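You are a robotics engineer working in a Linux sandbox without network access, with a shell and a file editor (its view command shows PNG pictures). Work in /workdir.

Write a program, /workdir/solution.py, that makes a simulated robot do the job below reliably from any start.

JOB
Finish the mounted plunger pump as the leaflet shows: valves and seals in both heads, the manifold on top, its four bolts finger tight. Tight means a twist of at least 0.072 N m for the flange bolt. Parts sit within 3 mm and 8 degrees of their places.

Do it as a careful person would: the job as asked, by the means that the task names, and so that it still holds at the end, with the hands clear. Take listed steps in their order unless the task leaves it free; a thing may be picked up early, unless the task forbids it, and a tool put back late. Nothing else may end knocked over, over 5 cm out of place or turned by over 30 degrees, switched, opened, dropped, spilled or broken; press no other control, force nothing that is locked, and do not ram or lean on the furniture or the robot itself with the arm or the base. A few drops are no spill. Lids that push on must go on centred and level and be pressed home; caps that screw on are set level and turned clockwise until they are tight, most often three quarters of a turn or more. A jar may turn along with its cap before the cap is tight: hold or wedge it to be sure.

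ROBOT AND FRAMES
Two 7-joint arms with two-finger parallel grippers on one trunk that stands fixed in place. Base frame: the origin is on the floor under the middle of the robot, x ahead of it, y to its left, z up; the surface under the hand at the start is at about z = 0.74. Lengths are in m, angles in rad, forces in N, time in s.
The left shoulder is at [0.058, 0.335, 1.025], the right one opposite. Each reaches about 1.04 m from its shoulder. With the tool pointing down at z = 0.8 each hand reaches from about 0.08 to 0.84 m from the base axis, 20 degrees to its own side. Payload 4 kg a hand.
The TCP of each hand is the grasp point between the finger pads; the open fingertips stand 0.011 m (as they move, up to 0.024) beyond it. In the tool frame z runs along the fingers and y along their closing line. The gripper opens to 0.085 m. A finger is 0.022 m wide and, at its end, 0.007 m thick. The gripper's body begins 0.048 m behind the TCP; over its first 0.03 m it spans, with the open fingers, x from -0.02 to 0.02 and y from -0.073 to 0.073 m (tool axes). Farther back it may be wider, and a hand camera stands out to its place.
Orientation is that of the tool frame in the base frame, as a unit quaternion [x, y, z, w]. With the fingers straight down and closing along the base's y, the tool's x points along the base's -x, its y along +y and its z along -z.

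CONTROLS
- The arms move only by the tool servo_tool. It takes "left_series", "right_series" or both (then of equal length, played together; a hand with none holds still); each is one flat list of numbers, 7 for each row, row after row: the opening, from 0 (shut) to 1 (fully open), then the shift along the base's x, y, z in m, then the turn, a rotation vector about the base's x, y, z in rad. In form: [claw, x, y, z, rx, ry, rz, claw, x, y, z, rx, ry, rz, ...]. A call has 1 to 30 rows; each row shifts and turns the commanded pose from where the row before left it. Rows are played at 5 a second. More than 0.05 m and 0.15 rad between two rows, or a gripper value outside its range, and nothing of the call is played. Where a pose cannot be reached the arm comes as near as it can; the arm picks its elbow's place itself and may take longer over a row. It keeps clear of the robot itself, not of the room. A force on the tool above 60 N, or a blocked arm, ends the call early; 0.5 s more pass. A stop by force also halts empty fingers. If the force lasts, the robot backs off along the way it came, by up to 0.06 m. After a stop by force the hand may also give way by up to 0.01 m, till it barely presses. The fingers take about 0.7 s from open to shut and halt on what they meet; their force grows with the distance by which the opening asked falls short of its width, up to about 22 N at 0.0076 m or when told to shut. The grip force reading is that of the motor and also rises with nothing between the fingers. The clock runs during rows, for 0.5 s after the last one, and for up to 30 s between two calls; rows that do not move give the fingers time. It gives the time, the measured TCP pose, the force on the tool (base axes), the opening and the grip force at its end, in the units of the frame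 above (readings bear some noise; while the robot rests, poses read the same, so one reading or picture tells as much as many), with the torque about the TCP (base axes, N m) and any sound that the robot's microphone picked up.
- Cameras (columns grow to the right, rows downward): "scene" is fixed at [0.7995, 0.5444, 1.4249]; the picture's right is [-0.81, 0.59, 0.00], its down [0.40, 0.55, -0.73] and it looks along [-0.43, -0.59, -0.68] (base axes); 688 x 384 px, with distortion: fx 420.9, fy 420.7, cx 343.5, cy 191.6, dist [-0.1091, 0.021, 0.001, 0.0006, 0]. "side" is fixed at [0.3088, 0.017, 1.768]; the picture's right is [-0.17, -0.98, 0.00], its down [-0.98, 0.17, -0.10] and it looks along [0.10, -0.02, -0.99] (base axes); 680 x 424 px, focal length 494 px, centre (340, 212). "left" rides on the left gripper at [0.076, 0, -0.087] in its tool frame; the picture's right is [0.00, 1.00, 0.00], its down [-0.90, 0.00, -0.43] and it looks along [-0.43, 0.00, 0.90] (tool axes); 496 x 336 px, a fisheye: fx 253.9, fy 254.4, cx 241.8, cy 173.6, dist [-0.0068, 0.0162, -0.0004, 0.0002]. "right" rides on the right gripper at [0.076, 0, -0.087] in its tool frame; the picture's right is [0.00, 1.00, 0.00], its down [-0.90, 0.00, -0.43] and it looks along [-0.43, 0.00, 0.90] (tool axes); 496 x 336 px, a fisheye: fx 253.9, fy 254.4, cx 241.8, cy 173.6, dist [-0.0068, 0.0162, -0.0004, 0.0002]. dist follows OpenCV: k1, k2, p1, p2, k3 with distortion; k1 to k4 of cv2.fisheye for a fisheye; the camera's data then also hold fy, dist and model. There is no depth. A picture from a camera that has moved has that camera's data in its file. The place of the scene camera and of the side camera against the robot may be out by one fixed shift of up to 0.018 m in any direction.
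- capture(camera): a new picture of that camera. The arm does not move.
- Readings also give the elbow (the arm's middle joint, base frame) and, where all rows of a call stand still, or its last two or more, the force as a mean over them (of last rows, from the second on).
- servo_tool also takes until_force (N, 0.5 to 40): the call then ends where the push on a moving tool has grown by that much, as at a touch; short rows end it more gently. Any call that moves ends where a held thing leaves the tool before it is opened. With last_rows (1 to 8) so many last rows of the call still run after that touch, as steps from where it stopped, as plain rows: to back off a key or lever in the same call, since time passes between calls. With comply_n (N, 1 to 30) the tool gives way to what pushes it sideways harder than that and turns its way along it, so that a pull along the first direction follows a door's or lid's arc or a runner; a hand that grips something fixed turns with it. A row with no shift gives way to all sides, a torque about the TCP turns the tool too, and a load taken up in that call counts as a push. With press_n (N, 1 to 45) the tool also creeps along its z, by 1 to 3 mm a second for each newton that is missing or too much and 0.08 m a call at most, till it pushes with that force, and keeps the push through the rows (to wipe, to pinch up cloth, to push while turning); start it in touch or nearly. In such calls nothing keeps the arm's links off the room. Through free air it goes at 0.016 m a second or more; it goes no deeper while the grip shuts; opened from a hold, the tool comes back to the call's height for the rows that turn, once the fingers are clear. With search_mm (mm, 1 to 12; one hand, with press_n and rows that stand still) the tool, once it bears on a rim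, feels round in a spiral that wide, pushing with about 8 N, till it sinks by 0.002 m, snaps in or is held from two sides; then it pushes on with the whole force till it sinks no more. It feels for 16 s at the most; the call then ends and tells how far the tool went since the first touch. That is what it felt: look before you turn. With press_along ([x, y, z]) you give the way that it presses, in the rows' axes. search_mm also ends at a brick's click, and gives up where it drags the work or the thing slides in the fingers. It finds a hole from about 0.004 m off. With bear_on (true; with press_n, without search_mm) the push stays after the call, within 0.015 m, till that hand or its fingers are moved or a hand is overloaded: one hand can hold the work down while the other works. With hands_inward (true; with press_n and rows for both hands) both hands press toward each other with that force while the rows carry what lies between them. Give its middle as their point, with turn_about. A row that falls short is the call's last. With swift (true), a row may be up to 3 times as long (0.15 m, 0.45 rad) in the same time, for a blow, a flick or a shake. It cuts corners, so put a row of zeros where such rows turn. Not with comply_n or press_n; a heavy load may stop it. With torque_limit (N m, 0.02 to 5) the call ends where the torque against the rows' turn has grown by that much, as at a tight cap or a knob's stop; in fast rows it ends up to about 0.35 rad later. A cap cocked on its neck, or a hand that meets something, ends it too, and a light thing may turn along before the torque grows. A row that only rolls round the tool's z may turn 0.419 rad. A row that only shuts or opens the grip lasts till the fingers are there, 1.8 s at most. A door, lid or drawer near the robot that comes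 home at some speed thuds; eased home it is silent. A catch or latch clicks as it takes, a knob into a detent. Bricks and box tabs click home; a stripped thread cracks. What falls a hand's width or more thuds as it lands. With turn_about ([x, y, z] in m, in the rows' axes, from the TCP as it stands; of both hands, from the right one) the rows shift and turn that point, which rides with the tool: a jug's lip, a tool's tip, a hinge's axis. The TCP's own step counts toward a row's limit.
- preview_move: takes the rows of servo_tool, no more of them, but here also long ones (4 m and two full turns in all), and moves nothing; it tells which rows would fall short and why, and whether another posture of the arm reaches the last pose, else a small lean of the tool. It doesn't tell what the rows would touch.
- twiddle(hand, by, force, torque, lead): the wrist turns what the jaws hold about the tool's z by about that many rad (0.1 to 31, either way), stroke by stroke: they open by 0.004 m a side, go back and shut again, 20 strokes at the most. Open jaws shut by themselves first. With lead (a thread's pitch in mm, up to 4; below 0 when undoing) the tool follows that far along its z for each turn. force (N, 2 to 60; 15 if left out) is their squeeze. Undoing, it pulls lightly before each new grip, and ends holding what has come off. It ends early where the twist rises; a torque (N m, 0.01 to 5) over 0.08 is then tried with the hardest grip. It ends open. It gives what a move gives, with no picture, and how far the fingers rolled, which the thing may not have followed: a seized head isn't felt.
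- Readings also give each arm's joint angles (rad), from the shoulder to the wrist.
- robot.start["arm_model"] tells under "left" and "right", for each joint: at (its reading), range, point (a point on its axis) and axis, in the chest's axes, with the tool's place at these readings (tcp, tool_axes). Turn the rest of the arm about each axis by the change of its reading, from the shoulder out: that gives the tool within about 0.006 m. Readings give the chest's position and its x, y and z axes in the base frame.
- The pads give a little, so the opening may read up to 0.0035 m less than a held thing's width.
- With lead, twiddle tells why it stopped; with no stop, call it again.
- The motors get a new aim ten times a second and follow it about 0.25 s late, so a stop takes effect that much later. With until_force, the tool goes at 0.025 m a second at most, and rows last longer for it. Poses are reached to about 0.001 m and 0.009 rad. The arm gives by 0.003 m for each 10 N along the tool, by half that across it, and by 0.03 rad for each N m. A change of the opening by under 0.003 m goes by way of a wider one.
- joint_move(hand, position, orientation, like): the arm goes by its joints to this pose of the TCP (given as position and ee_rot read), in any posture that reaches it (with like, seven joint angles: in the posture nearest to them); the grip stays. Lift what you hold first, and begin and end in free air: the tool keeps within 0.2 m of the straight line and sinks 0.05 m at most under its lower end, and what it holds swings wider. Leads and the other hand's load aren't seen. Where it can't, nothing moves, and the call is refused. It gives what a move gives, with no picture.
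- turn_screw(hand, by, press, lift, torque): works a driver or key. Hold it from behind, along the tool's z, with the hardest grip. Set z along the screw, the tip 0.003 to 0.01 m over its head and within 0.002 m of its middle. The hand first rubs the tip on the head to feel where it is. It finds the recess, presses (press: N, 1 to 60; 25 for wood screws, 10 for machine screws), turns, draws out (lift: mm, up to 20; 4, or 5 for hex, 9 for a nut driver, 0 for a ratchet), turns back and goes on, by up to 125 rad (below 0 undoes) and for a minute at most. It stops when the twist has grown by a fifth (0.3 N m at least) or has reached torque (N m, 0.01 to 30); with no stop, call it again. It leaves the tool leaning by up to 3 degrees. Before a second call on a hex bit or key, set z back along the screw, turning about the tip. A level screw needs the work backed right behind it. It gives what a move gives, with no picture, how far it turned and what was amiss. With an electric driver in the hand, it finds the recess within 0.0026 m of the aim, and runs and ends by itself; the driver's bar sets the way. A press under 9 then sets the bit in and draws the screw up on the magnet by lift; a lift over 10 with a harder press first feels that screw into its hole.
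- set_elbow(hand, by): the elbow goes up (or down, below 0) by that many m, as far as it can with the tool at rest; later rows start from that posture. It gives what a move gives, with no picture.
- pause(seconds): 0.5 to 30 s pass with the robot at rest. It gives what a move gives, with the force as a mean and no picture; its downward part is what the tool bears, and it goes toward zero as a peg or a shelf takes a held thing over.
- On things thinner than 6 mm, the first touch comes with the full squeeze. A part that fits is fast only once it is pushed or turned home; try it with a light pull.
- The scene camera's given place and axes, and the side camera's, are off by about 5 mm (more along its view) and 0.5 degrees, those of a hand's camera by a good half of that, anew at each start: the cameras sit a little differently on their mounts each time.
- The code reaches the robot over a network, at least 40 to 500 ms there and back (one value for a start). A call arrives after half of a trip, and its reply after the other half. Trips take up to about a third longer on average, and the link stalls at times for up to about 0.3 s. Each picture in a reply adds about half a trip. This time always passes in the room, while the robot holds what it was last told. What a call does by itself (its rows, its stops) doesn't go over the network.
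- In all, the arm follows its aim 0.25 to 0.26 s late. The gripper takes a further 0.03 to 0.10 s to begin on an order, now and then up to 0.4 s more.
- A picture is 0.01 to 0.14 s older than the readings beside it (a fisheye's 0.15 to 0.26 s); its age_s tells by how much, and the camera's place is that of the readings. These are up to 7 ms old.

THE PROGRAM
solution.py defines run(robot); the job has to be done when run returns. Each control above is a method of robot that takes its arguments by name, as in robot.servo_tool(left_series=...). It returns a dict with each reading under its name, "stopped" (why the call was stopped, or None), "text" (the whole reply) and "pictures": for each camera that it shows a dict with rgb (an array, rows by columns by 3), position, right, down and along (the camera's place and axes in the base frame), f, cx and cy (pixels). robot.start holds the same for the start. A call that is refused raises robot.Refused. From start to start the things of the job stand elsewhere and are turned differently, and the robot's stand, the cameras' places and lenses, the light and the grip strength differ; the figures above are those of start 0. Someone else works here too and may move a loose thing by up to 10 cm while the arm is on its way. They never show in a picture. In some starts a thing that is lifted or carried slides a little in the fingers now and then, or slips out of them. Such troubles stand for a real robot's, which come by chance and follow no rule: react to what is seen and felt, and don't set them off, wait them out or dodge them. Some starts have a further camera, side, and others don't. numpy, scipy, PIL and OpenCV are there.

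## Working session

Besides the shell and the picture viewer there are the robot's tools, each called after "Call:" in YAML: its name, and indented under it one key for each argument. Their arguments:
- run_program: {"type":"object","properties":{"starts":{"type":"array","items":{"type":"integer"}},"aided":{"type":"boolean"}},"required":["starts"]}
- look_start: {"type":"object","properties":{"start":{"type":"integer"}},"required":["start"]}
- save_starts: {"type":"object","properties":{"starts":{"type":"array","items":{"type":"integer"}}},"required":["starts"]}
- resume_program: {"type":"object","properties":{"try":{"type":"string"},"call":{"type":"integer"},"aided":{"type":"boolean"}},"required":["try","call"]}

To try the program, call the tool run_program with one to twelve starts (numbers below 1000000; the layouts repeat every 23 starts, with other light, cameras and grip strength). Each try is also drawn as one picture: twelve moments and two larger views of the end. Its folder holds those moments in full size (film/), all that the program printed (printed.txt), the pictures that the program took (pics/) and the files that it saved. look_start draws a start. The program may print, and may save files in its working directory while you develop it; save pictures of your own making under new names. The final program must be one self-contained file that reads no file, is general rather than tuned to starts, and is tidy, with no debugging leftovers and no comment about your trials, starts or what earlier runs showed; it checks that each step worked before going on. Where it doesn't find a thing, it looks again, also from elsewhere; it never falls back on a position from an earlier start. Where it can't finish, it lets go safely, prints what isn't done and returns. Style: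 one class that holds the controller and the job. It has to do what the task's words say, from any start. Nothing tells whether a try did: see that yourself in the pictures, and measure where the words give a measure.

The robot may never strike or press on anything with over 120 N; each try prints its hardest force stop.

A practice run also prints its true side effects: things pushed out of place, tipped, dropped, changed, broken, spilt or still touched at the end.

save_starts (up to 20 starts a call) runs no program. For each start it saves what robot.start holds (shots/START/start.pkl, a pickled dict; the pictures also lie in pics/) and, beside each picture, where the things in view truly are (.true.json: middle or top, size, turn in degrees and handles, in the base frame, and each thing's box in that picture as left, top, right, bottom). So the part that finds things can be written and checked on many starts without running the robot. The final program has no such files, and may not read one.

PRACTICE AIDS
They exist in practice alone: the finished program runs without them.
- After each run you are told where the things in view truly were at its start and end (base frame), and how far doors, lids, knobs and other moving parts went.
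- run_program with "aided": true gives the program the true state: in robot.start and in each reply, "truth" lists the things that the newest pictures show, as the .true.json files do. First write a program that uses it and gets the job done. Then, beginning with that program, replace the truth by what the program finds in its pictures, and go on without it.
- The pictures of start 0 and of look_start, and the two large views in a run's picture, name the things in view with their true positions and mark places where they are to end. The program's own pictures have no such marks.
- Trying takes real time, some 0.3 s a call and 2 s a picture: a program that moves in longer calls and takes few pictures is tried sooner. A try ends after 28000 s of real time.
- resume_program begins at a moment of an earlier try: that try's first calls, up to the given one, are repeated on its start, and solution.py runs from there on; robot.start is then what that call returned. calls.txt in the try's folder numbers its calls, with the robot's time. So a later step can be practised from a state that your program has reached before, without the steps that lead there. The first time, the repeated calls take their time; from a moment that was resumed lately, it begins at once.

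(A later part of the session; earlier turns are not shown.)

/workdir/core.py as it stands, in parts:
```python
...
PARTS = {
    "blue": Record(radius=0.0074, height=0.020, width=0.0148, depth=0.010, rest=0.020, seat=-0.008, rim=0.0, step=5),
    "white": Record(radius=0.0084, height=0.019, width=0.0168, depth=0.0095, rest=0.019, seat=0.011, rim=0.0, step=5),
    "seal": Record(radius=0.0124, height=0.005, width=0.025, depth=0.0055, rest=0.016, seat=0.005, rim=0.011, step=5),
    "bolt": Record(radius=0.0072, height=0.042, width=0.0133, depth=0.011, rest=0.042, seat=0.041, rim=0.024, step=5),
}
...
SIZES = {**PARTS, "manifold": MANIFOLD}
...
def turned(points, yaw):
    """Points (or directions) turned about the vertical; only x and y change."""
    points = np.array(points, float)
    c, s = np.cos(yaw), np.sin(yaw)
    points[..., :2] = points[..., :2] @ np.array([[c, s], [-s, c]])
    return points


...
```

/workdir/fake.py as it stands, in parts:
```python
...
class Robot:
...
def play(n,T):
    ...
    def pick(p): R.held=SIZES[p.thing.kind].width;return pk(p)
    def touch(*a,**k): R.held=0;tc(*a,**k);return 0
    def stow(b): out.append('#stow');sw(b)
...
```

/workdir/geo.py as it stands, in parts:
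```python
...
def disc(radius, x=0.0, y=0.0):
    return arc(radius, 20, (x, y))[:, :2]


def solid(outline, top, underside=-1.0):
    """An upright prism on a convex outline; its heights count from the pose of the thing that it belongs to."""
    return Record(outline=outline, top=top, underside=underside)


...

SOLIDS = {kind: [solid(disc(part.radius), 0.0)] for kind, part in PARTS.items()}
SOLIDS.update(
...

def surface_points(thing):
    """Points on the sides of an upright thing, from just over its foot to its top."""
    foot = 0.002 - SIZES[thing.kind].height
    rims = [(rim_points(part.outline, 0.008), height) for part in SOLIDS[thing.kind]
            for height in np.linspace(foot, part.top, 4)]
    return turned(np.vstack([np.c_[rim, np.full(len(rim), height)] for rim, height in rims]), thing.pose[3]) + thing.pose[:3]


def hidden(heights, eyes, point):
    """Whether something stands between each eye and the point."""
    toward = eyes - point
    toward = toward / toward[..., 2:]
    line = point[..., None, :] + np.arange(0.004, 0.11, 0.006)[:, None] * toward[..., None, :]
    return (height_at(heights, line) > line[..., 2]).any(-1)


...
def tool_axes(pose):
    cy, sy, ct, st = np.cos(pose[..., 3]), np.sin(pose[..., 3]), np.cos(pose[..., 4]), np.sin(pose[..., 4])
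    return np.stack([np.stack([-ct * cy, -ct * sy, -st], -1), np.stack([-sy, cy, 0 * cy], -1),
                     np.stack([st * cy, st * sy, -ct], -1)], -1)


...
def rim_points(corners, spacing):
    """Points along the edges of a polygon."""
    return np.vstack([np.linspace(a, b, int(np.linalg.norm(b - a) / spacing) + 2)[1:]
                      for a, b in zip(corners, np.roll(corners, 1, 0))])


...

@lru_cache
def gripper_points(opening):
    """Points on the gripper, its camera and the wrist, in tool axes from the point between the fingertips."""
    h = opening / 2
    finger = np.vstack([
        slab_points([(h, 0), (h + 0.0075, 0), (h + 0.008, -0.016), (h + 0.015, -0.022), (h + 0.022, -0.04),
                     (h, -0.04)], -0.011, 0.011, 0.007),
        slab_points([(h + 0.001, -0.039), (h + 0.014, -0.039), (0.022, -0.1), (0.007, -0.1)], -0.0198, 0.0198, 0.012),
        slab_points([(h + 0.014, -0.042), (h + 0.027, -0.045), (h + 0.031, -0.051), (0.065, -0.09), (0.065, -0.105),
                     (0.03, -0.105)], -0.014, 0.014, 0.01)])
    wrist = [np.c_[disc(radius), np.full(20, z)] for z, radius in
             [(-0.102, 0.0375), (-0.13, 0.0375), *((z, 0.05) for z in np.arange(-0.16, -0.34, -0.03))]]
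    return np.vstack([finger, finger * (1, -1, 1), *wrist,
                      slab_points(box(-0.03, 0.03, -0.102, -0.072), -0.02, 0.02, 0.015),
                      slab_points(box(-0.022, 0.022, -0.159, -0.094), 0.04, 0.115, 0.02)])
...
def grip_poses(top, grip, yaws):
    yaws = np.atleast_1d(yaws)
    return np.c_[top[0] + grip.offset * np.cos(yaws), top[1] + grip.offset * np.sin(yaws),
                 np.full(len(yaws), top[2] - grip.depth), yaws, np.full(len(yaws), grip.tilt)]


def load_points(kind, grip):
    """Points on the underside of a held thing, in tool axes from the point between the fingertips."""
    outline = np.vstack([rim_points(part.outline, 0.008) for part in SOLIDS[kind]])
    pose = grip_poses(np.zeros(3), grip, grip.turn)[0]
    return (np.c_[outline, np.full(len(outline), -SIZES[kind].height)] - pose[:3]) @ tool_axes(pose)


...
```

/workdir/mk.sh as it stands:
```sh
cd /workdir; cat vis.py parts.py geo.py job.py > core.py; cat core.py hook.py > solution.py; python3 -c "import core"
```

```bash
cd /workdir; python3 - <<'E'
s=open('geo.py').read()
s=s.replace("SOLIDS = {kind: [solid(disc(part.radius), 0.0)] for kind, part in PARTS.items()}","SOLIDS = {kind: [solid(disc(part.radius), 0.0, -part.height - 0.001)] for kind, part in PARTS.items()}")
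open('geo.py','w').write(s)
s=open('fake.py').read()
s=s.replace("def touch(*a,**k): R.held=0;tc(*a,**k);return 0","def touch(*a,**k): h=R.held;R.held=0;tc(*a,**k);R.held=h;return 0")
open('fake.py','w').write(s)
E
sh mk.sh; python3 fake.py 14 & python3 -m cProfile -s cumtime fake.py 11 | head -40 | cut -c1-150; wait
```

```text
14 563 85 91 [] #slid ['3.14', '3.14', '3.14', '3.14']
11 524 85 171 [] #slid ['3.14', '3.14', '3.14', '3.14']
         59064735 function calls (59047492 primitive calls) in 171.819 seconds

   Ordered by: cumulative time

   ncalls  tottime  percall  cumtime  percall filename:lineno(function)
    396/1    0.005    0.000  171.820  171.820 {built-in method builtins.exec}
        1    0.000    0.000  171.820  171.820 fake.py:1(<module>)
        1    0.000    0.000  171.053  171.053 fake.py:38(play)
        1    0.000    0.000  171.049  171.049 core.py:1446(run)
        1    0.000    0.000  170.936  170.936 core.py:1429(assemble)
       11    0.007    0.001  167.515   15.229 core.py:1349(fit)
     3252    0.165    0.000  129.688    0.040 core.py:746(pick_poses)
        1    0.009    0.009  123.945  123.945 core.py:1287(make_room)
    46521   14.216    0.000  109.475    0.002 core.py:581(rim_points)
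14341/12668    0.032    0.000  103.323    0.008 {built-in method builtins.min}
     2231    0.455    0.000   87.913    0.039 core.py:523(surface_points)
        3    0.168    0.056   85.788   28.596 core.py:803(plan_slide)
        3    0.195    0.065   73.946   24.649 core.py:791(free_shifts)
     1710    0.010    0.000   72.700    0.043 core.py:799(<genexpr>)
  1568152   40.405    0.000   70.169    0.000 function_base.py:26(linspace)
       12    0.019    0.002   69.887    5.824 core.py:1177(prepared)
       55    0.064    0.001   66.755    1.214 core.py:773(plan_carry)
        1    0.000    0.000   57.363   57.363 core.py:1256(slide)
        2    0.003    0.002   56.582   28.291 core.py:1258(<lambda>)
     7876    1.518    0.000   35.277    0.004 core.py:625(pose_costs)
       34    0.000    0.000   30.224    0.889 core.py:1170(plan)
       77    0.058    0.001   30.223    0.393 core.py:1174(<genexpr>)
     3949    0.232    0.000   25.526    0.006 core.py:708(load_points)
    55795    1.145    0.000   24.708    0.000 core.py:614(headroom)
  1600598    9.884    0.000   18.264    0.000 _linalg.py:2623(norm)
       11    0.000    0.000   15.948    1.450 core.py:1243(carry)
    65797    9.275    0.000   14.277    0.000 core.py:511(height_at)
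      172    1.889    0.011   12.961    0.075 core.py:493(height_maps)
      164    0.029    0.000   12.381    0.075 core.py:969(maps)
     5880    0.023    0.000   10.923    0.002 core.py:818(<genexpr>)
    55802    5.554    0.000   10.616    0.000 core.py:610(body_points)
  1558850    1.780    0.000   10.057    0.000 {method 'any' of 'numpy.ndarray' objects}
   112961    3.675    0.000    9.931    0.000 core.py:543(tool_axes)
    25935    2.452    0.000    9.830    0.000 core.py:557(reach_slack)
```

```bash
cd /workdir; python3 - <<'E'
s=open('geo.py').read()
a=s.index('def surface_points');b=s.index('def hidden(')
s=s[:a]+'''@lru_cache
def side_points(kind, levels):
    """Points on the sides of an upright thing, in its own frame, at so many levels from its foot to its top."""
    rims = [(rim_points(part.outline, 0.008), height) for part in SOLIDS[kind]
            for height in np.linspace(-SIZES[kind].height, part.top, levels)]
    return np.vstack([np.c_[rim, np.full(len(rim), height)] for rim, height in rims])


def surface_points(thing):
    """Points on the sides of a thing where it stands, lifted just off the table."""
    return turned(side_points(thing.kind, 4), thing.pose[3]) + thing.pose[:3] + (0, 0, 0.0005)


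'''+s[b:]
s=s.replace('''    outline = np.vstack([rim_points(part.outline, 0.008) for part in SOLIDS[kind]])
    pose = grip_poses(np.zeros(3), grip, grip.turn)[0]
    return (np.c_[outline, np.full(len(outline), -SIZES[kind].height)] - pose[:3]) @ tool_axes(pose)
''','''    pose = grip_poses(np.zeros(3), grip, grip.turn)[0]
    return (side_points(kind, 1) - pose[:3]) @ tool_axes(pose)
''')
open('geo.py','w').write(s)
E
sh mk.sh; python3 fake.py 14 17 & python3 fake.py 11 2; wait
```

```text
14 563 85 41 [] #slid ['3.14', '3.14', '3.14', '3.14']
11 524 85 55 [] #slid ['3.14', '3.14', '3.14', '3.14']
17 544 85 48 [] #slid bo11.11 ['3.14', '3.14', '3.14', '3.14']
2 569 89 38 [] bl6.11 se2.7 #stow bo2.67 ['3.14', '3.14', '3.14', '3.14']
```

```bash
cd /workdir; ls; wc -l vis.py parts.py geo.py job.py hook.py; ls runs | tail -30
```

```text
base.py
cal.py
cal004.pkl
cal007.pkl
core.py
dev.py
dump.py
dump.txt
ex1.py
ex2.py
ex3.py
ex4.py
f0.txt
f1.txt
fake.py
fit2.py
geo.py
geo_old.py
hook.py
job.py
job_old.py
lay.py
lv.py
mk.py
mk.sh
mont.py
parts.py
pics
pm.py
pm2.py
pm3.py
runs
shots
solution.py
sp.py
start0
t.py
t1.py
t10.py
t11.py
t12.py
t2.py
t3.py
t4.py
t5.py
t6.py
t7.py
t8.py
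t9.py
vis.py
  307 vis.py
  125 parts.py
  432 geo.py
  600 job.py
   38 hook.py
 1502 total
009_start101
009_start102
009_start103
009_start104
009_start105
009_start106
009_start107
009_start108
009_start109
009_start110
009_start111
010_start115
010_start120
010_start122
010_start126
011_start115
011_start120
011_start138
011_start161
012_start115
012_start161
012_start184
012_start207
013_start116
013_start132
013_start133
014_start1
014_start132
014_start22
014_start3
```

```bash
cd /workdir; cat job.py
```

```text
# ---------------------------------------------------------------- the job

NEEDED = {"blue": 2, "white": 2, "seal": 2, "manifold": 1, "bolt": 4}
NAMES = {"blue": "blue suction valve", "white": "white delivery valve", "seal": "port seal",
         "manifold": "manifold", "bolt": "flange bolt", "block": "bolt block"}
WORK_CENTRE, WORK_HALF = (0.55, 0.0), (0.32, 0.7)
POSTURE = [0.0, 0.25, 0.0, 1.5, 0.0, 1.4, 2.55]
ATTEMPTS = 8
AWKWARD = {"manifold": 4.0, "bolt": 4.5, "blue": 8.0, "white": 8.0, "seal": np.inf}


class PumpJob:
    """Finishes the plunger pump with the two hands and their cameras."""

    def __init__(self, robot):
        self.robot = robot
        self.state = dict(robot.start)
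        self.opening = dict.fromkeys(SIDE, STROKE)
        self.lag = dict.fromkeys(SIDE, np.zeros(3))
        self.mounts = dict.fromkeys(SIDE, np.zeros(6))
        self.active = "right"
        self.held = None
        self.pump = None
        self.fixed = [Record(kind="trunk", pose=np.array([0, 0, TABLE, 0]))]
        self.loose = []
        self.fitted = []

    # ---- moving

    def call(self, control, **arguments):
        try:
            reply = getattr(self.robot, control)(**arguments)
        except self.robot.Refused as refusal:
            raise RuntimeError(f"{control} was refused: {refusal}") from refusal
        self.state.update(reply)
        if reply.get("stopped"):
            self.lag = dict.fromkeys(SIDE, np.zeros(3))
        return reply

    def pose(self, hand):
        axes = Rotation.from_quat(self.state[f"{hand}_ee_rot"]).as_matrix()
        pose = np.r_[self.state[f"{hand}_position"] + TIP * axes[:, 2],
                     np.arctan2(-axes[0, 1], axes[1, 1]), np.arctan2(-axes[2, 0], -axes[2, 2])]
        wrist = wrist_offset(hand, pose)
        middle = np.arctan2(wrist[1], wrist[0]) + 2.8 * SIDE[hand]
        pose[3] = middle + wrapped(pose[3] - middle)
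        return pose

    def hands(self):
        return {hand: self.pose(hand) for hand in SIDE}

    def rows(self, hand, path):
        """Rows for servo_tool. They count from the last aim, which the measured pose misses by the lag."""
        axes = tool_axes(path)
        points = np.vstack([self.state[f"{hand}_position"] + self.lag[hand], path[:, :3] - TIP * axes[..., 2]])
        turns = Rotation.concatenate([Rotation.from_quat(self.state[f"{hand}_ee_rot"]), Rotation.from_matrix(axes)])
        return np.c_[np.full(len(path), self.opening[hand] / STROKE), np.diff(points, axis=0),
                     (turns[1:] * turns[:-1].inv()).as_rotvec()]

    def move(self, stops, step=0.04, **options):
        """Take each hand along straight lines through its stops. Returns why it ended early, or None."""
        while any(len(ahead) for ahead in stops.values()):
            paths = {hand: np.vstack(between([self.pose(hand), *ahead], step, 0.135))
                     for hand, ahead in stops.items() if len(ahead)}
            count = min(max(map(len, paths.values())), 30)
            played = {hand: path[np.minimum(np.arange(count), len(path) - 1)] for hand, path in paths.items()}
            series = {f"{hand}_series": self.rows(hand, path).ravel().tolist() for hand, path in played.items()}
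            stopped = self.call("servo_tool", **series, **options)["stopped"]
            if stopped:
                return stopped
            for hand, path in played.items():
                self.lag[hand] = 0.75 * np.clip((path[-1] - self.pose(hand))[:3], -0.004, 0.004)
            stops = {hand: path[30:] for hand, path in paths.items()}
        return None

    def glide(self, stops):
        """Move through free air, coming to rest at each stop, and check that the hands arrive."""
        stopped = self.move({hand: np.repeat(ahead, 3, axis=0) for hand, ahead in stops.items()})
        for hand, ahead in stops.items():
            if stopped or np.linalg.norm((self.pose(hand) - ahead[-1])[:3]) > 0.008:
                raise RuntimeError(f"the {hand} hand did not arrive ({stopped or 'out of reach'})")

    def feel(self, goal, force):
        """Go slowly to goal or till the hand meets that force. Returns how far it ends from goal."""
        self.move({self.active: [goal, goal]}, step=0.005, until_force=force)
        return (self.pose(self.active) - goal)[:3]

    def still(self, rows, **options):
        row = [self.opening[self.active] / STROKE, 0, 0, 0, 0, 0, 0]
        return self.call("servo_tool", **{f"{self.active}_series": row * rows}, **options)

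    def width(self):
        return self.state[f"{self.active}_grip_width"]

    def set_opening(self, opening):
        self.opening[self.active] = opening
        self.still(1)

    def roll(self, opening, by, **options):
        """Set the opening, then turn the upright hand by that yaw. Returns why it ended early, or None."""
        self.opening[self.active] = opening
        count = int(abs(by) / 0.4) + 1
        rows = np.zeros((count + 1, 7))
        rows[:, 0], rows[1:, 4:] = opening / STROKE, -by / count * tool_axes(self.pose(self.active))[:, 2]
        return self.call("servo_tool", **{f"{self.active}_series": rows.ravel().tolist()}, **options)["stopped"]

    def maps(self, *left_out):
        return height_maps([thing for thing in self.fixed + self.loose + self.fitted
                            if not any(thing is other for other in left_out)])

    def body(self, hand):
        """Points on a hand and on what it holds."""
        points = gripper_points(round(max(self.opening[hand], self.state[f"{hand}_grip_width"]), 3))
        if self.held and hand == self.held.grip.hand:
            return np.vstack([points, load_points(self.held.thing.kind, self.held.grip)])
        return points

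    def above(self, hand, pose, maps):
        """The lowest pose over this one from which the hand may travel."""
        return raised(pose, lift_needed(maps, pose, self.body(hand))[0])

    def route(self, hand, goal, maps):
        here = self.pose(hand)
        start = self.above(hand, here, maps)
        stops = find_route(hand, start, goal, self.body(hand), maps)
        return stops if stops is None or start[2] == here[2] else [start, *stops]

    def take_over(self, hand):
        """Make this the working hand, with the other one out of its way."""
        if hand != self.active:
            self.park()
            self.active = hand

    def travel(self, goal, maps):
        stops = self.route(self.active, goal, maps)
        if stops is None:
            raise RuntimeError(f"the {self.active} hand finds no free way")
        self.glide({self.active: stops or [goal]})

    def hover(self, hand, opening, pose):
        """Bring the hand over a pose, at that opening."""
        self.take_over(hand)
        maps = self.maps()
        if abs(opening - self.opening[hand]) > 0.001:
            self.glide({hand: [self.above(hand, self.pose(hand), maps)]})
        self.opening[hand] = opening
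        self.travel(self.above(hand, pose, maps), maps)

    def park(self):
        side = SIDE[self.active]
        yaw = side * np.clip(side * self.pose(self.active)[3], 0.9, 4)
        self.travel(np.array([0.35, 0.45 * side, 0.98, yaw, 0]), self.maps())

    def unfold(self, hand):
        """Bring an arm into the posture that its reach is reckoned for."""
        axes = tool_axes(np.array([0, 0, 0, 0.6 * SIDE[hand], 0]))
        self.call("joint_move", hand=hand, position=[0.45, 0.33 * SIDE[hand], 1.08],
                  orientation=Rotation.from_matrix(axes).as_quat().tolist(), like=POSTURE)
        self.lag[hand] = np.zeros(3)

    # ---- looking

    def capture(self, hand):
        picture = self.call("capture", camera=hand)["pictures"][hand]
        return make_view(picture, hand, self.state[f"{hand}_grip_width"])

    def mounted(self, views):
        return [remounted(view, self.mounts[view.hand]) for view in views]

    def look(self, hand, point, yaw=None, earlier=(), farther=0.0, maps=None):
        """A picture of the point, taken near that yaw if possible and from elsewhere than the earlier ones."""
        self.take_over(hand)
        maps, near = maps or self.maps(), self.pose(hand)
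        near[3:] = near[3] if yaw is None else yaw, 0
        poses = look_poses(hand, point[:3], maps, self.body(hand), near, [view.eye for view in earlier], farther)
        for pose, _ in zip(poses, range(6)):
            if self.route(hand, pose, maps) is not None:
                self.travel(pose, maps)
                return self.capture(hand)
        raise RuntimeError(f"the {hand} hand finds no place to look from")

    def overview(self, stations):
        """Pictures from high above; a station gives x and the y of the left and of the right hand."""
        views = []
        for x, *sideways in stations:
            goals = {}
            for hand, y in zip(SIDE, sideways):
                self.opening[hand] = 0.034
                bearing = np.arctan2(y - SHOULDER[hand][1], x - SHOULDER[hand][0])
                goals[hand] = [np.array([x, y, 1.026, SIDE[hand] * max(SIDE[hand] * bearing + 0.15, 0), 0])]
            self.move(goals)
            self.move(goals)
            views += [self.capture(hand) for hand in SIDE]
        return views

    def on_pump(self, x, y, height=0.0):
        return self.pump.pose + np.r_[turned([x, y, height], self.pump.pose[3]), 0]

    def find_pump(self, views):
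        """Find the pump and the leaflet in the overview; returns whether the pump was there."""
        pose, score = max((find_flange_pair([view for view in views if view.hand == hand], HEAD_OUTLINE,
                                            (*WORK_CENTRE, FLANGE), WORK_HALF) for hand in SIDE), key=lambda f: f[1])
        print('#pump', pose.round(4), round(score, 2))
        if score < 0.22:
            return False
        pose, self.mounts, _ = calibrate(views, pose, self.mounts, (5, 4, 3, 2, 1.5))
        self.pump = Record(kind="pump", pose=right_way_round(self.mounted(views), pose, (*HOSE_END, -0.027), 0.0115))
        self.fixed.append(self.pump)
        pose, score = find_leaflet(self.mounted(views), (*WORK_CENTRE, TABLE), WORK_HALF)
        print('#leaflet', pose.round(4), round(score, 2))
        if score > 0.4:
            self.fixed.append(Record(kind="leaflet", pose=pose))
        return True

    def measure_pump(self, views):
        """Look at the heads from near, with each hand turned several ways, to fix the pump and the cameras."""
        close = []
        heads = sorted((self.on_pump(0, side * HEAD_OFFSET) for side in (1, -1)), key=lambda head: -head[1])
        for hand, head in zip(SIDE, heads):
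            for yaw in (0.5, 1.8, 3.1, 3.1, 1.8):
                close.append(self.look(hand, head, SIDE[hand] * yaw, [view for view in close[-2:] if view.hand == hand]))
        self.pump.pose, self.mounts, found = calibrate(views + close, self.pump.pose, self.mounts, (8, 6, 4, 3, 2, 1.5))
        print('#pump', self.pump.pose.round(4), [(m * 1000).round(1) for m in self.mounts.values()], [int(f.mean() * 100) for f in found])
        return close

    def lying(self, kind):
        return [thing for thing in self.loose if thing.kind == kind]

    def rest_height(self, part):
        """The height of a small part's top where it stands: on the table, in the dish or in the block."""
        def within(kind, radius):
            return any(np.linalg.norm((thing.pose - part.pose)[:2]) < radius for thing in self.lying(kind))

        return (TABLE + PARTS[part.kind].rest + 0.004 * (part.kind != "seal" and within("dish", 0.08))
                + 0.006 * within("block", 0.045))

    def read_table(self, views):
        """List the loose things that the views show; returns whether all that is still needed is among them."""
        views = self.mounted(views)
        wanted = {kind: count - sum(seat.kind == kind for seat in self.fitted) for kind, count in NEEDED.items()}
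        self.loose = []
        for kind, outline, top, yaws in (("block", BLOCK_OUTLINE, BLOCK_TOP, np.radians(np.arange(-45, 45, 3))),
                                         ("dish", arc(0.083, 120), TABLE + 0.013, [0.0])):
            pose, score = find_outline(views, outline, (*WORK_CENTRE, top), WORK_HALF, yaws)
            print('#', kind, pose.round(4), round(score, 2))
            if score > 0.3:
                self.loose.append(Record(kind=kind, pose=pose))
        if wanted["manifold"]:
            pose, score = find_flange_pair(views, MANIFOLD_OUTLINE, (*WORK_CENTRE, TABLE + MANIFOLD.rest), WORK_HALF)
            print('#manifold', pose.round(4), round(score, 2))
            if score > 0.22:
                self.loose.append(Record(kind="manifold", pose=right_way_round(views, pose, (0, KNOB, 0.024), 0.0158)))
        parts = find_parts(views, WORK_CENTRE, WORK_HALF, self.maps()[0])
        print('#parts', *[f'{p.kind} {p.pose[:2].round(3)} {p.score:.2f}' for p in parts[:14]])
        for part in parts:
            if part.score > 0.45 and len(self.lying(part.kind)) < wanted[part.kind]:
                part.pose[2] = self.rest_height(part)
                self.loose.append(part)
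        return all(len(self.lying(kind)) == count for kind, count in wanted.items()) and all(
            part.score > 0.5 for kind in PARTS for part in self.lying(kind))

    def survey(self):
        """Find everything on the table, looking from more places as long as something is missing."""
        if self.pump is not None:
            self.park()
        views = self.overview([(0.5, 0.33, -0.11), (0.36, 0.33, -0.11), (0.36, 0.11, -0.33),
                               (0.5, 0.11, -0.33), (0.64, 0.11, -0.33), (0.64, 0.33, -0.11)])
        outer = [(0.58, 0.52, -0.52), (0.45, 0.55, -0.55), (0.32, 0.55, -0.55)]
        if self.pump is None:
            if not self.find_pump(views) and not self.find_pump(views + self.overview(outer)):
                raise RuntimeError("the pump was not found")
            self.active = "right"
            views += self.measure_pump(views)
        if self.read_table(views):
            return
        self.park()
        views += self.overview(outer)
        if self.read_table(views):
            return
        for side in (-1, 1):
            for x, y in ((0.07, 0.08), (0, 0.18), (-0.06, 0.12), (-0.13, 0.07)):
                spot = self.on_pump(x, side * y, -0.07)
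                views.append(self.look(nearer_hand(spot), spot, farther=0.08))
        self.read_table(views)

    def locate(self, hand, thing, yaw=None):
        """Look at a thing from near, from more places if need be, and correct its pose."""
        maps, views = self.maps(thing), []
        for _ in range(3):
            if thing.kind == "manifold":
                for side in (1, -1):
                    end = thing.pose[:3] + turned([0, side * HEAD_OFFSET, 0], thing.pose[3])
                    views.append(self.look(hand, end, yaw, views[-2:-1], farther=0.03))
                pose = locate_manifold(self.mounted(views), thing.pose, 0.0003)
            else:
< truncated lines 298-300 >
...ing.pose) if thing.kind == "block"
                        else locate_part(self.mounted(views), thing.kind, thing.pose, 0.012, maps[0]))
            print('#located', thing.kind, None if pose is None else (pose.round(4), ((pose - thing.pose)[:3] * 1000).round(1)))
            if pose is not None:
                thing.pose = pose
                return
        raise RuntimeError(f"the {NAMES[thing.kind]} is not where it was")

    # ---- handling

    def plan(self, things, seat):
        """The cheapest way to take one of the things to the seat."""
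        if not things:
            raise RuntimeError(f"no {NAMES[seat.kind]} is to be seen")
        return min((plan_carry(thing, seat, self.maps(thing), self.hands()) for thing in things),
                   key=lambda plan: plan.cost)

    def prepared(self, thing, planner):
        """What the planner makes of a thing once that has been looked at from near."""
        plan = planner()
        if plan.cost < np.inf:
            self.locate(plan.grip.hand, thing, plan.pose[3])
            plan = planner()
        if plan.cost == np.inf:
            raise RuntimeError(f"the {NAMES[thing.kind]} cannot be reached")
        print('#plan', thing.kind, round(plan.cost, 2), plan.pose.round(3), *[v if isinstance(v, str) else f'{k[0]}{float(v):.3f}' for k, v in vars(plan.grip).items()])
        return plan

    def pick(self, plan):
        """Take the planned grip, and note where on the thing the fingers came to lie."""
        thing, grip = plan.thing, plan.grip
        self.hover(grip.hand, grip.opening, plan.entry)
        if thing.kind in PARTS and not is_still_there(*self.mounted([self.capture(grip.hand)]), thing, self.maps(thing)):
            raise RuntimeError(f"the {NAMES[thing.kind]} has been moved")
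        for goal in [plan.pose] if plan.entry is plan.pose else [plan.entry, plan.pose]:
            if np.linalg.norm(self.feel(goal, 4)) > 0.003:
                raise RuntimeError(f"the fingers met something on the way to the {NAMES[thing.kind]}")
        self.set_opening(0.0)
        print('#at pick', ((self.pose(grip.hand) - plan.pose) * 1000).round(1), self.width())
        if not self.holds(thing.kind):
            raise RuntimeError(f"the {NAMES[thing.kind]} is not between the fingers")
        pose = self.pose(grip.hand)
        grip.offset, _, height = turned(pose[:3] - thing.pose[:3], -pose[3])
        grip.depth = -height
        self.loose = [other for other in self.loose if other is not thing]
        self.held = plan
        self.capture(grip.hand)  # dev

    def holds(self, kind):
        return -0.003 < self.width() - SIZES[kind].width < 0.004

    def release(self):
        self.set_opening(SIZES[self.held.thing.kind].width + 0.006)
        self.held = None

    def lower(self, seat):
        """Carry the held thing over a seat and lower it till it meets something; returns the pose aimed at."""
        grip, maps = self.held.grip, self.maps()
        poses, costs = seat_poses(seat, grip, maps)
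        costs = np.where(reach_slack(grip.hand, poses) > 0, np.minimum(costs, 20), np.inf)
        goal = poses[np.argmin(costs + effort(self.pose(grip.hand), poses))]
        self.travel(self.above(grip.hand, goal, maps), maps)
        self.capture(grip.hand)  # dev
        if not self.holds(seat.kind):
            raise RuntimeError(f"the {NAMES[seat.kind]} slipped out of the fingers")
        self.feel(goal, 4)
        return goal

    def insert(self, seat):
        """Put the held thing into its seat, feeling for it where the thing comes down on the rim."""
        for search in (3, 6, 10):
            goal = self.lower(seat)
            print('#insert', ((self.pose(self.active) - goal) * 1000).round(1))
            if self.pose(self.active)[2] > goal[2] + 0.0025:
                r = self.still(3, press_n=4, search_mm=search, press_along=[0, 0, -1])
                print('#search', ((self.pose(self.active) - goal) * 1000).round(1), r['stopped'][28:90])
            if self.pose(self.active)[2] < goal[2] + 0.004:
                if seat.kind == "bolt":
                    seat.pose[3] = goal[3] - np.pi / 2 + np.pi / 6 * (self.width() > 0.0142)
                self.release()
                return
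        raise RuntimeError(f"the {NAMES[seat.kind]} does not go in")

    def carry(self, thing, seat):
        self.pick(self.prepared(thing, lambda: self.plan([thing], seat)))
        self.insert(seat)

    def put_down(self):
        """Free the hand after a mishap: what it still holds goes back where it came from."""
        if self.held and self.holds(self.held.thing.kind):
            thing = self.held.thing
            self.lower(Record(kind=thing.kind, pose=thing.pose, floor=TABLE))
            self.loose.append(thing)
        if self.held:
            self.release()

    def slide(self, thing):
        """Draw a thing out of a tight spot without lifting it."""
        plan = self.prepared(thing, lambda: plan_slide(thing, self.maps(thing), self.hands()))
        self.pick(plan)
        start = self.pose(self.active)
        self.feel(start + (*plan.shift[:2], 0.0007, 0, 0), 15)
        thing.pose = thing.pose + (*(self.pose(self.active) - start)[:2], 0, 0)
        print('#slid', plan.shift, thing.pose)
        self.release()
        self.loose.append(thing)

    def free_holes(self):
        """The seats for a bolt that are left in the block."""
        holes = [np.r_[block.pose[:2] + turned(hole, block.pose[3]), BLOCK_TOP + 0.02, 0]
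                 for block in self.lying("block") for hole in BLOCK_HOLES]
        return [Record(kind="bolt", pose=hole, floor=BLOCK_TOP) for hole in holes
                if all(np.linalg.norm((bolt.pose - hole)[:2]) > 0.01 for bolt in self.lying("bolt"))]

    def stow(self, bolt):
        """Stand a bolt in the block, where it is out of the way and easy to take."""
        def best_hole():
            return min(self.free_holes(), key=lambda hole: self.plan([bolt], hole).cost)

        if not self.free_holes():
            raise RuntimeError("there is no place for a bolt that is in the way")
        block, = self.lying("block")
        self.locate(nearer_hand(block.pose), block)
        hole = best_hole()
        self.carry(bolt, hole)
        self.loose.append(Record(kind="bolt", pose=hole.pose))

    def make_room(self, plan, seat):
        """Ease an awkward grip by taking a bolt away, or by sliding the thing aside; returns whether it did."""
        thing = plan.thing
        for bolt in self.lying("bolt") if self.free_holes() else []:
            if bolt is not thing and plan_carry(thing, seat, self.maps(thing, bolt), self.hands()).cost < plan.cost - 2:
                self.stow(bolt)
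                return True
        if thing.kind != "bolt" and plan_slide(thing, self.maps(thing), self.hands()).cost < plan.cost:
            self.slide(thing)
            return True
        return False

    def stow_covered_bolts(self, manifold_seat):
        """Stand those bolts in the block that the fitted manifold would hang over."""
        hole = Record(kind="bolt", pose=self.on_pump(HOLE_OFFSET, -HEAD_OFFSET, PARTS["bolt"].seat), floor=FLANGE)
        for bolt in self.lying("bolt"):
            later = height_maps([*self.fixed, *self.lying("block"), manifold_seat])
            cost = plan_carry(bolt, hole, later, self.hands()).cost
            if cost > AWKWARD["bolt"] and any(self.plan([bolt], free).cost < cost - 1 for free in self.free_holes()):
                self.stow(bolt)

    # ---- checking

    def touch(self, point, opening=0.0, force=5):
        """Press the fingertips on a point; returns how far above it they come to rest (-0.005 if on nothing)."""
        plan = plan_touch(point, opening, self.maps(), self.hands())
        if plan.cost == np.inf:
            raise RuntimeError("a seat cannot be reached")
        self.hover(plan.hand, opening, raised(plan.pose, 0.012))
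        height = self.feel(raised(plan.pose, -0.005), force)[2] - 0.005
        print('#touch', round(height * 1000, 1))
        return height

    def inspect(self, seat):
        """Press a part home and check it. Returns its pose, or None if the seat is empty."""
        if seat.kind == "manifold":
            return self.inspect_manifold(seat)
        if seat.kind == "blue":
            high = self.touch(np.r_[seat.pose[:2], FLANGE])
            if high > 0.0015:
                return np.r_[seat.pose[:2], FLANGE + high, 0]
            view, = self.mounted([self.look(self.active, np.r_[seat.pose[:2], FLANGE])])
            print('#blue', share_like(view, "blue", seat.pose))
            return seat.pose if share_like(view, "blue", seat.pose) > 0.4 else None
        high = self.touch(seat.pose, 0.0215 if seat.kind == "seal" else 0.0)
        return seat.pose + (0, 0, high, 0) if high > -0.003 else None

    def inspect_manifold(self, seat):
        ends = [self.on_pump(0, side * HEAD_OFFSET, MANIFOLD.seat) for side in (-1, 1)]
        highs, views = [], []
        self.loose.append(seat)
        for end in ends:
            highs.append(self.touch(raised(np.r_[end, 0], 0.0005), force=10))
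            for _ in range(2):
                views.append(self.look(self.active, end, earlier=views[-1:]))
        self.loose.pop()
        pose = locate_manifold(self.mounted(views), seat.pose + (0, 0, np.mean(highs), 0), 0.001)
        print('#seated', None if pose is None else ((pose - seat.pose) * 1000).round(1))
        return None if pose is None or min(highs) < -0.003 else np.r_[pose[:2], seat.pose[2] + max(highs), pose[3]]

    # ---- the steps

    def fit(self, seat):
        """Fit one part, taking it up again where it sits badly and finding it again where it got lost."""
        astray = []
        for _ in range(ATTEMPTS):
            begun = bool(astray)
            try:
                if seat.kind == "manifold" and not astray:
                    self.stow_covered_bolts(seat)
                plan = self.plan(astray or self.lying(seat.kind), seat)
                if plan.cost > AWKWARD[seat.kind] and not astray and self.make_room(plan, seat):
                    continue
                self.carry(plan.thing, seat)
            except RuntimeError as trouble:
                print(f"Trying again: {trouble}.")
                begun = begun or (self.held is not None and self.held.thing.kind == seat.kind)
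                self.put_down()
                self.survey()
                expected = NEEDED[seat.kind] - sum(other.kind == seat.kind for other in self.fitted)
                if not begun or len(self.lying(seat.kind)) == expected:
                    astray = []
                    continue
            pose = self.inspect(seat)
            if pose is not None and is_seated(pose, seat):
                seat.pose = np.r_[pose[:2], seat.pose[2], pose[3]]
                self.fitted.append(seat)
                return
            print(f"Trying again: the {NAMES[seat.kind]} is not in its seat.")
            astray = [] if pose is None else [Record(kind=seat.kind, pose=pose)]
            if pose is None:
                self.survey()
            self.loose += astray
        raise RuntimeError(f"a {NAMES[seat.kind]} is not fitted")

    def screw_down(self, bolt):
        """Turn a bolt clockwise, stroke by stroke, till two grips in a row meet the twist of a tight bolt."""
        plan = plan_strokes(bolt, self.maps(bolt))
        if plan.cost == np.inf:
            raise RuntimeError("a bolt cannot be reached")
        opening, flat, last = PARTS["bolt"].width + 0.009, np.pi / 3, plan.pose[3] - plan.stroke
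        print('#strokes', plan.hand, plan.pose.round(3), round(plan.stroke, 2), round(plan.cost, 2))
        self.hover(plan.hand, opening, plan.pose)
        if self.feel(plan.pose, 4)[2] > 0.003:
            raise RuntimeError("the fingers met something on the way to a bolt")
        yaw, total, stops, top = plan.pose[3], 0.0, 0, bolt.pose[2]
        while total < 60:
            stopped = self.roll(0.0, min(last - yaw, -0.5), torque_limit=TWIST)
            by = yaw - self.pose(plan.hand)[3]
            total += by
            print('#stroke', round(by, 2), round(total, 1), self.width(), self.state[f"{plan.hand}_wrist_torque"], self.state[f"{plan.hand}_wrist_force"], ((self.pose(plan.hand) - plan.pose)[:3] * 1000).round(1), stopped and stopped[28:70])
            if not self.holds("bolt"):
                raise RuntimeError("a bolt is not between the fingers")
            stops = (stops + 1 if by < 0.6 else 1) if stopped else 0
            if stops == 2:
                break
            back = flat * np.floor((plan.pose[3] - yaw + by + 0.1) / flat)
            yaw += back - by
            self.roll(opening, back)
            sunk = min(PITCH * total / (2 * np.pi), top - FLANGE - PARTS["bolt"].seat + THREAD)
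            self.move({plan.hand: [np.r_[plan.pose[:2], plan.pose[2] - sunk, yaw, 0]]})
        self.set_opening(opening)
        bolt.pose[3] = self.pose(plan.hand)[3] - np.pi / 2
        return stops == 2

    def tighten(self, bolt):
        """Screw a bolt down and feel that its head has come down on the flange."""
        home = bolt.pose[:3] - (0, 0, THREAD)
        for _ in range(3):
            try:
                tight = self.screw_down(bolt)
            except RuntimeError as trouble:
                print(f"Trying again: {trouble}.")
                tight = False
                self.set_opening(PARTS["bolt"].width + 0.009)
            bolt.pose[2] = home[2]
            high = self.touch(home)
            bolt.pose[2] += high
            if tight and abs(high) < 0.0015:
                return
        raise RuntimeError("a flange bolt is not tight")

    def assemble(self):
        for hand in sorted(SIDE, key=lambda hand: SIDE[hand] * self.state[f"{hand}_position"][1]):
            self.unfold(hand)
        self.survey()
        for kind in ("blue", "white", "seal"):
            for side in (-1, 1):
                self.fit(Record(kind=kind, pose=self.on_pump(0, side * HEAD_OFFSET, PARTS[kind].seat), floor=FLANGE))
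        manifold = Record(kind="manifold", pose=self.on_pump(0, 0, MANIFOLD.seat), floor=FLANGE)
        self.fit(manifold)
        holes = [manifold.pose[:2] + turned([x, y], manifold.pose[3])
                 for y in (-HEAD_OFFSET, HEAD_OFFSET) for x in (HOLE_OFFSET, -HOLE_OFFSET)]
        bolts = [Record(kind="bolt", pose=np.r_[hole, FLANGE + PARTS["bolt"].seat, 0], floor=FLANGE) for hole in holes]
        for bolt in bolts:
            self.fit(bolt)
        for bolt in bolts:
            self.tighten(bolt)

    def run(self):
        try:
            self.assemble()
            print("The pump is finished.")
        except RuntimeError as trouble:
            print(f"Not finished: {trouble}.")
        try:
            self.put_down()
            self.park()
        except RuntimeError as trouble:
            print(f"The hand is not clear: {trouble}.")


def run(robot):
    PumpJob(robot).run()
```

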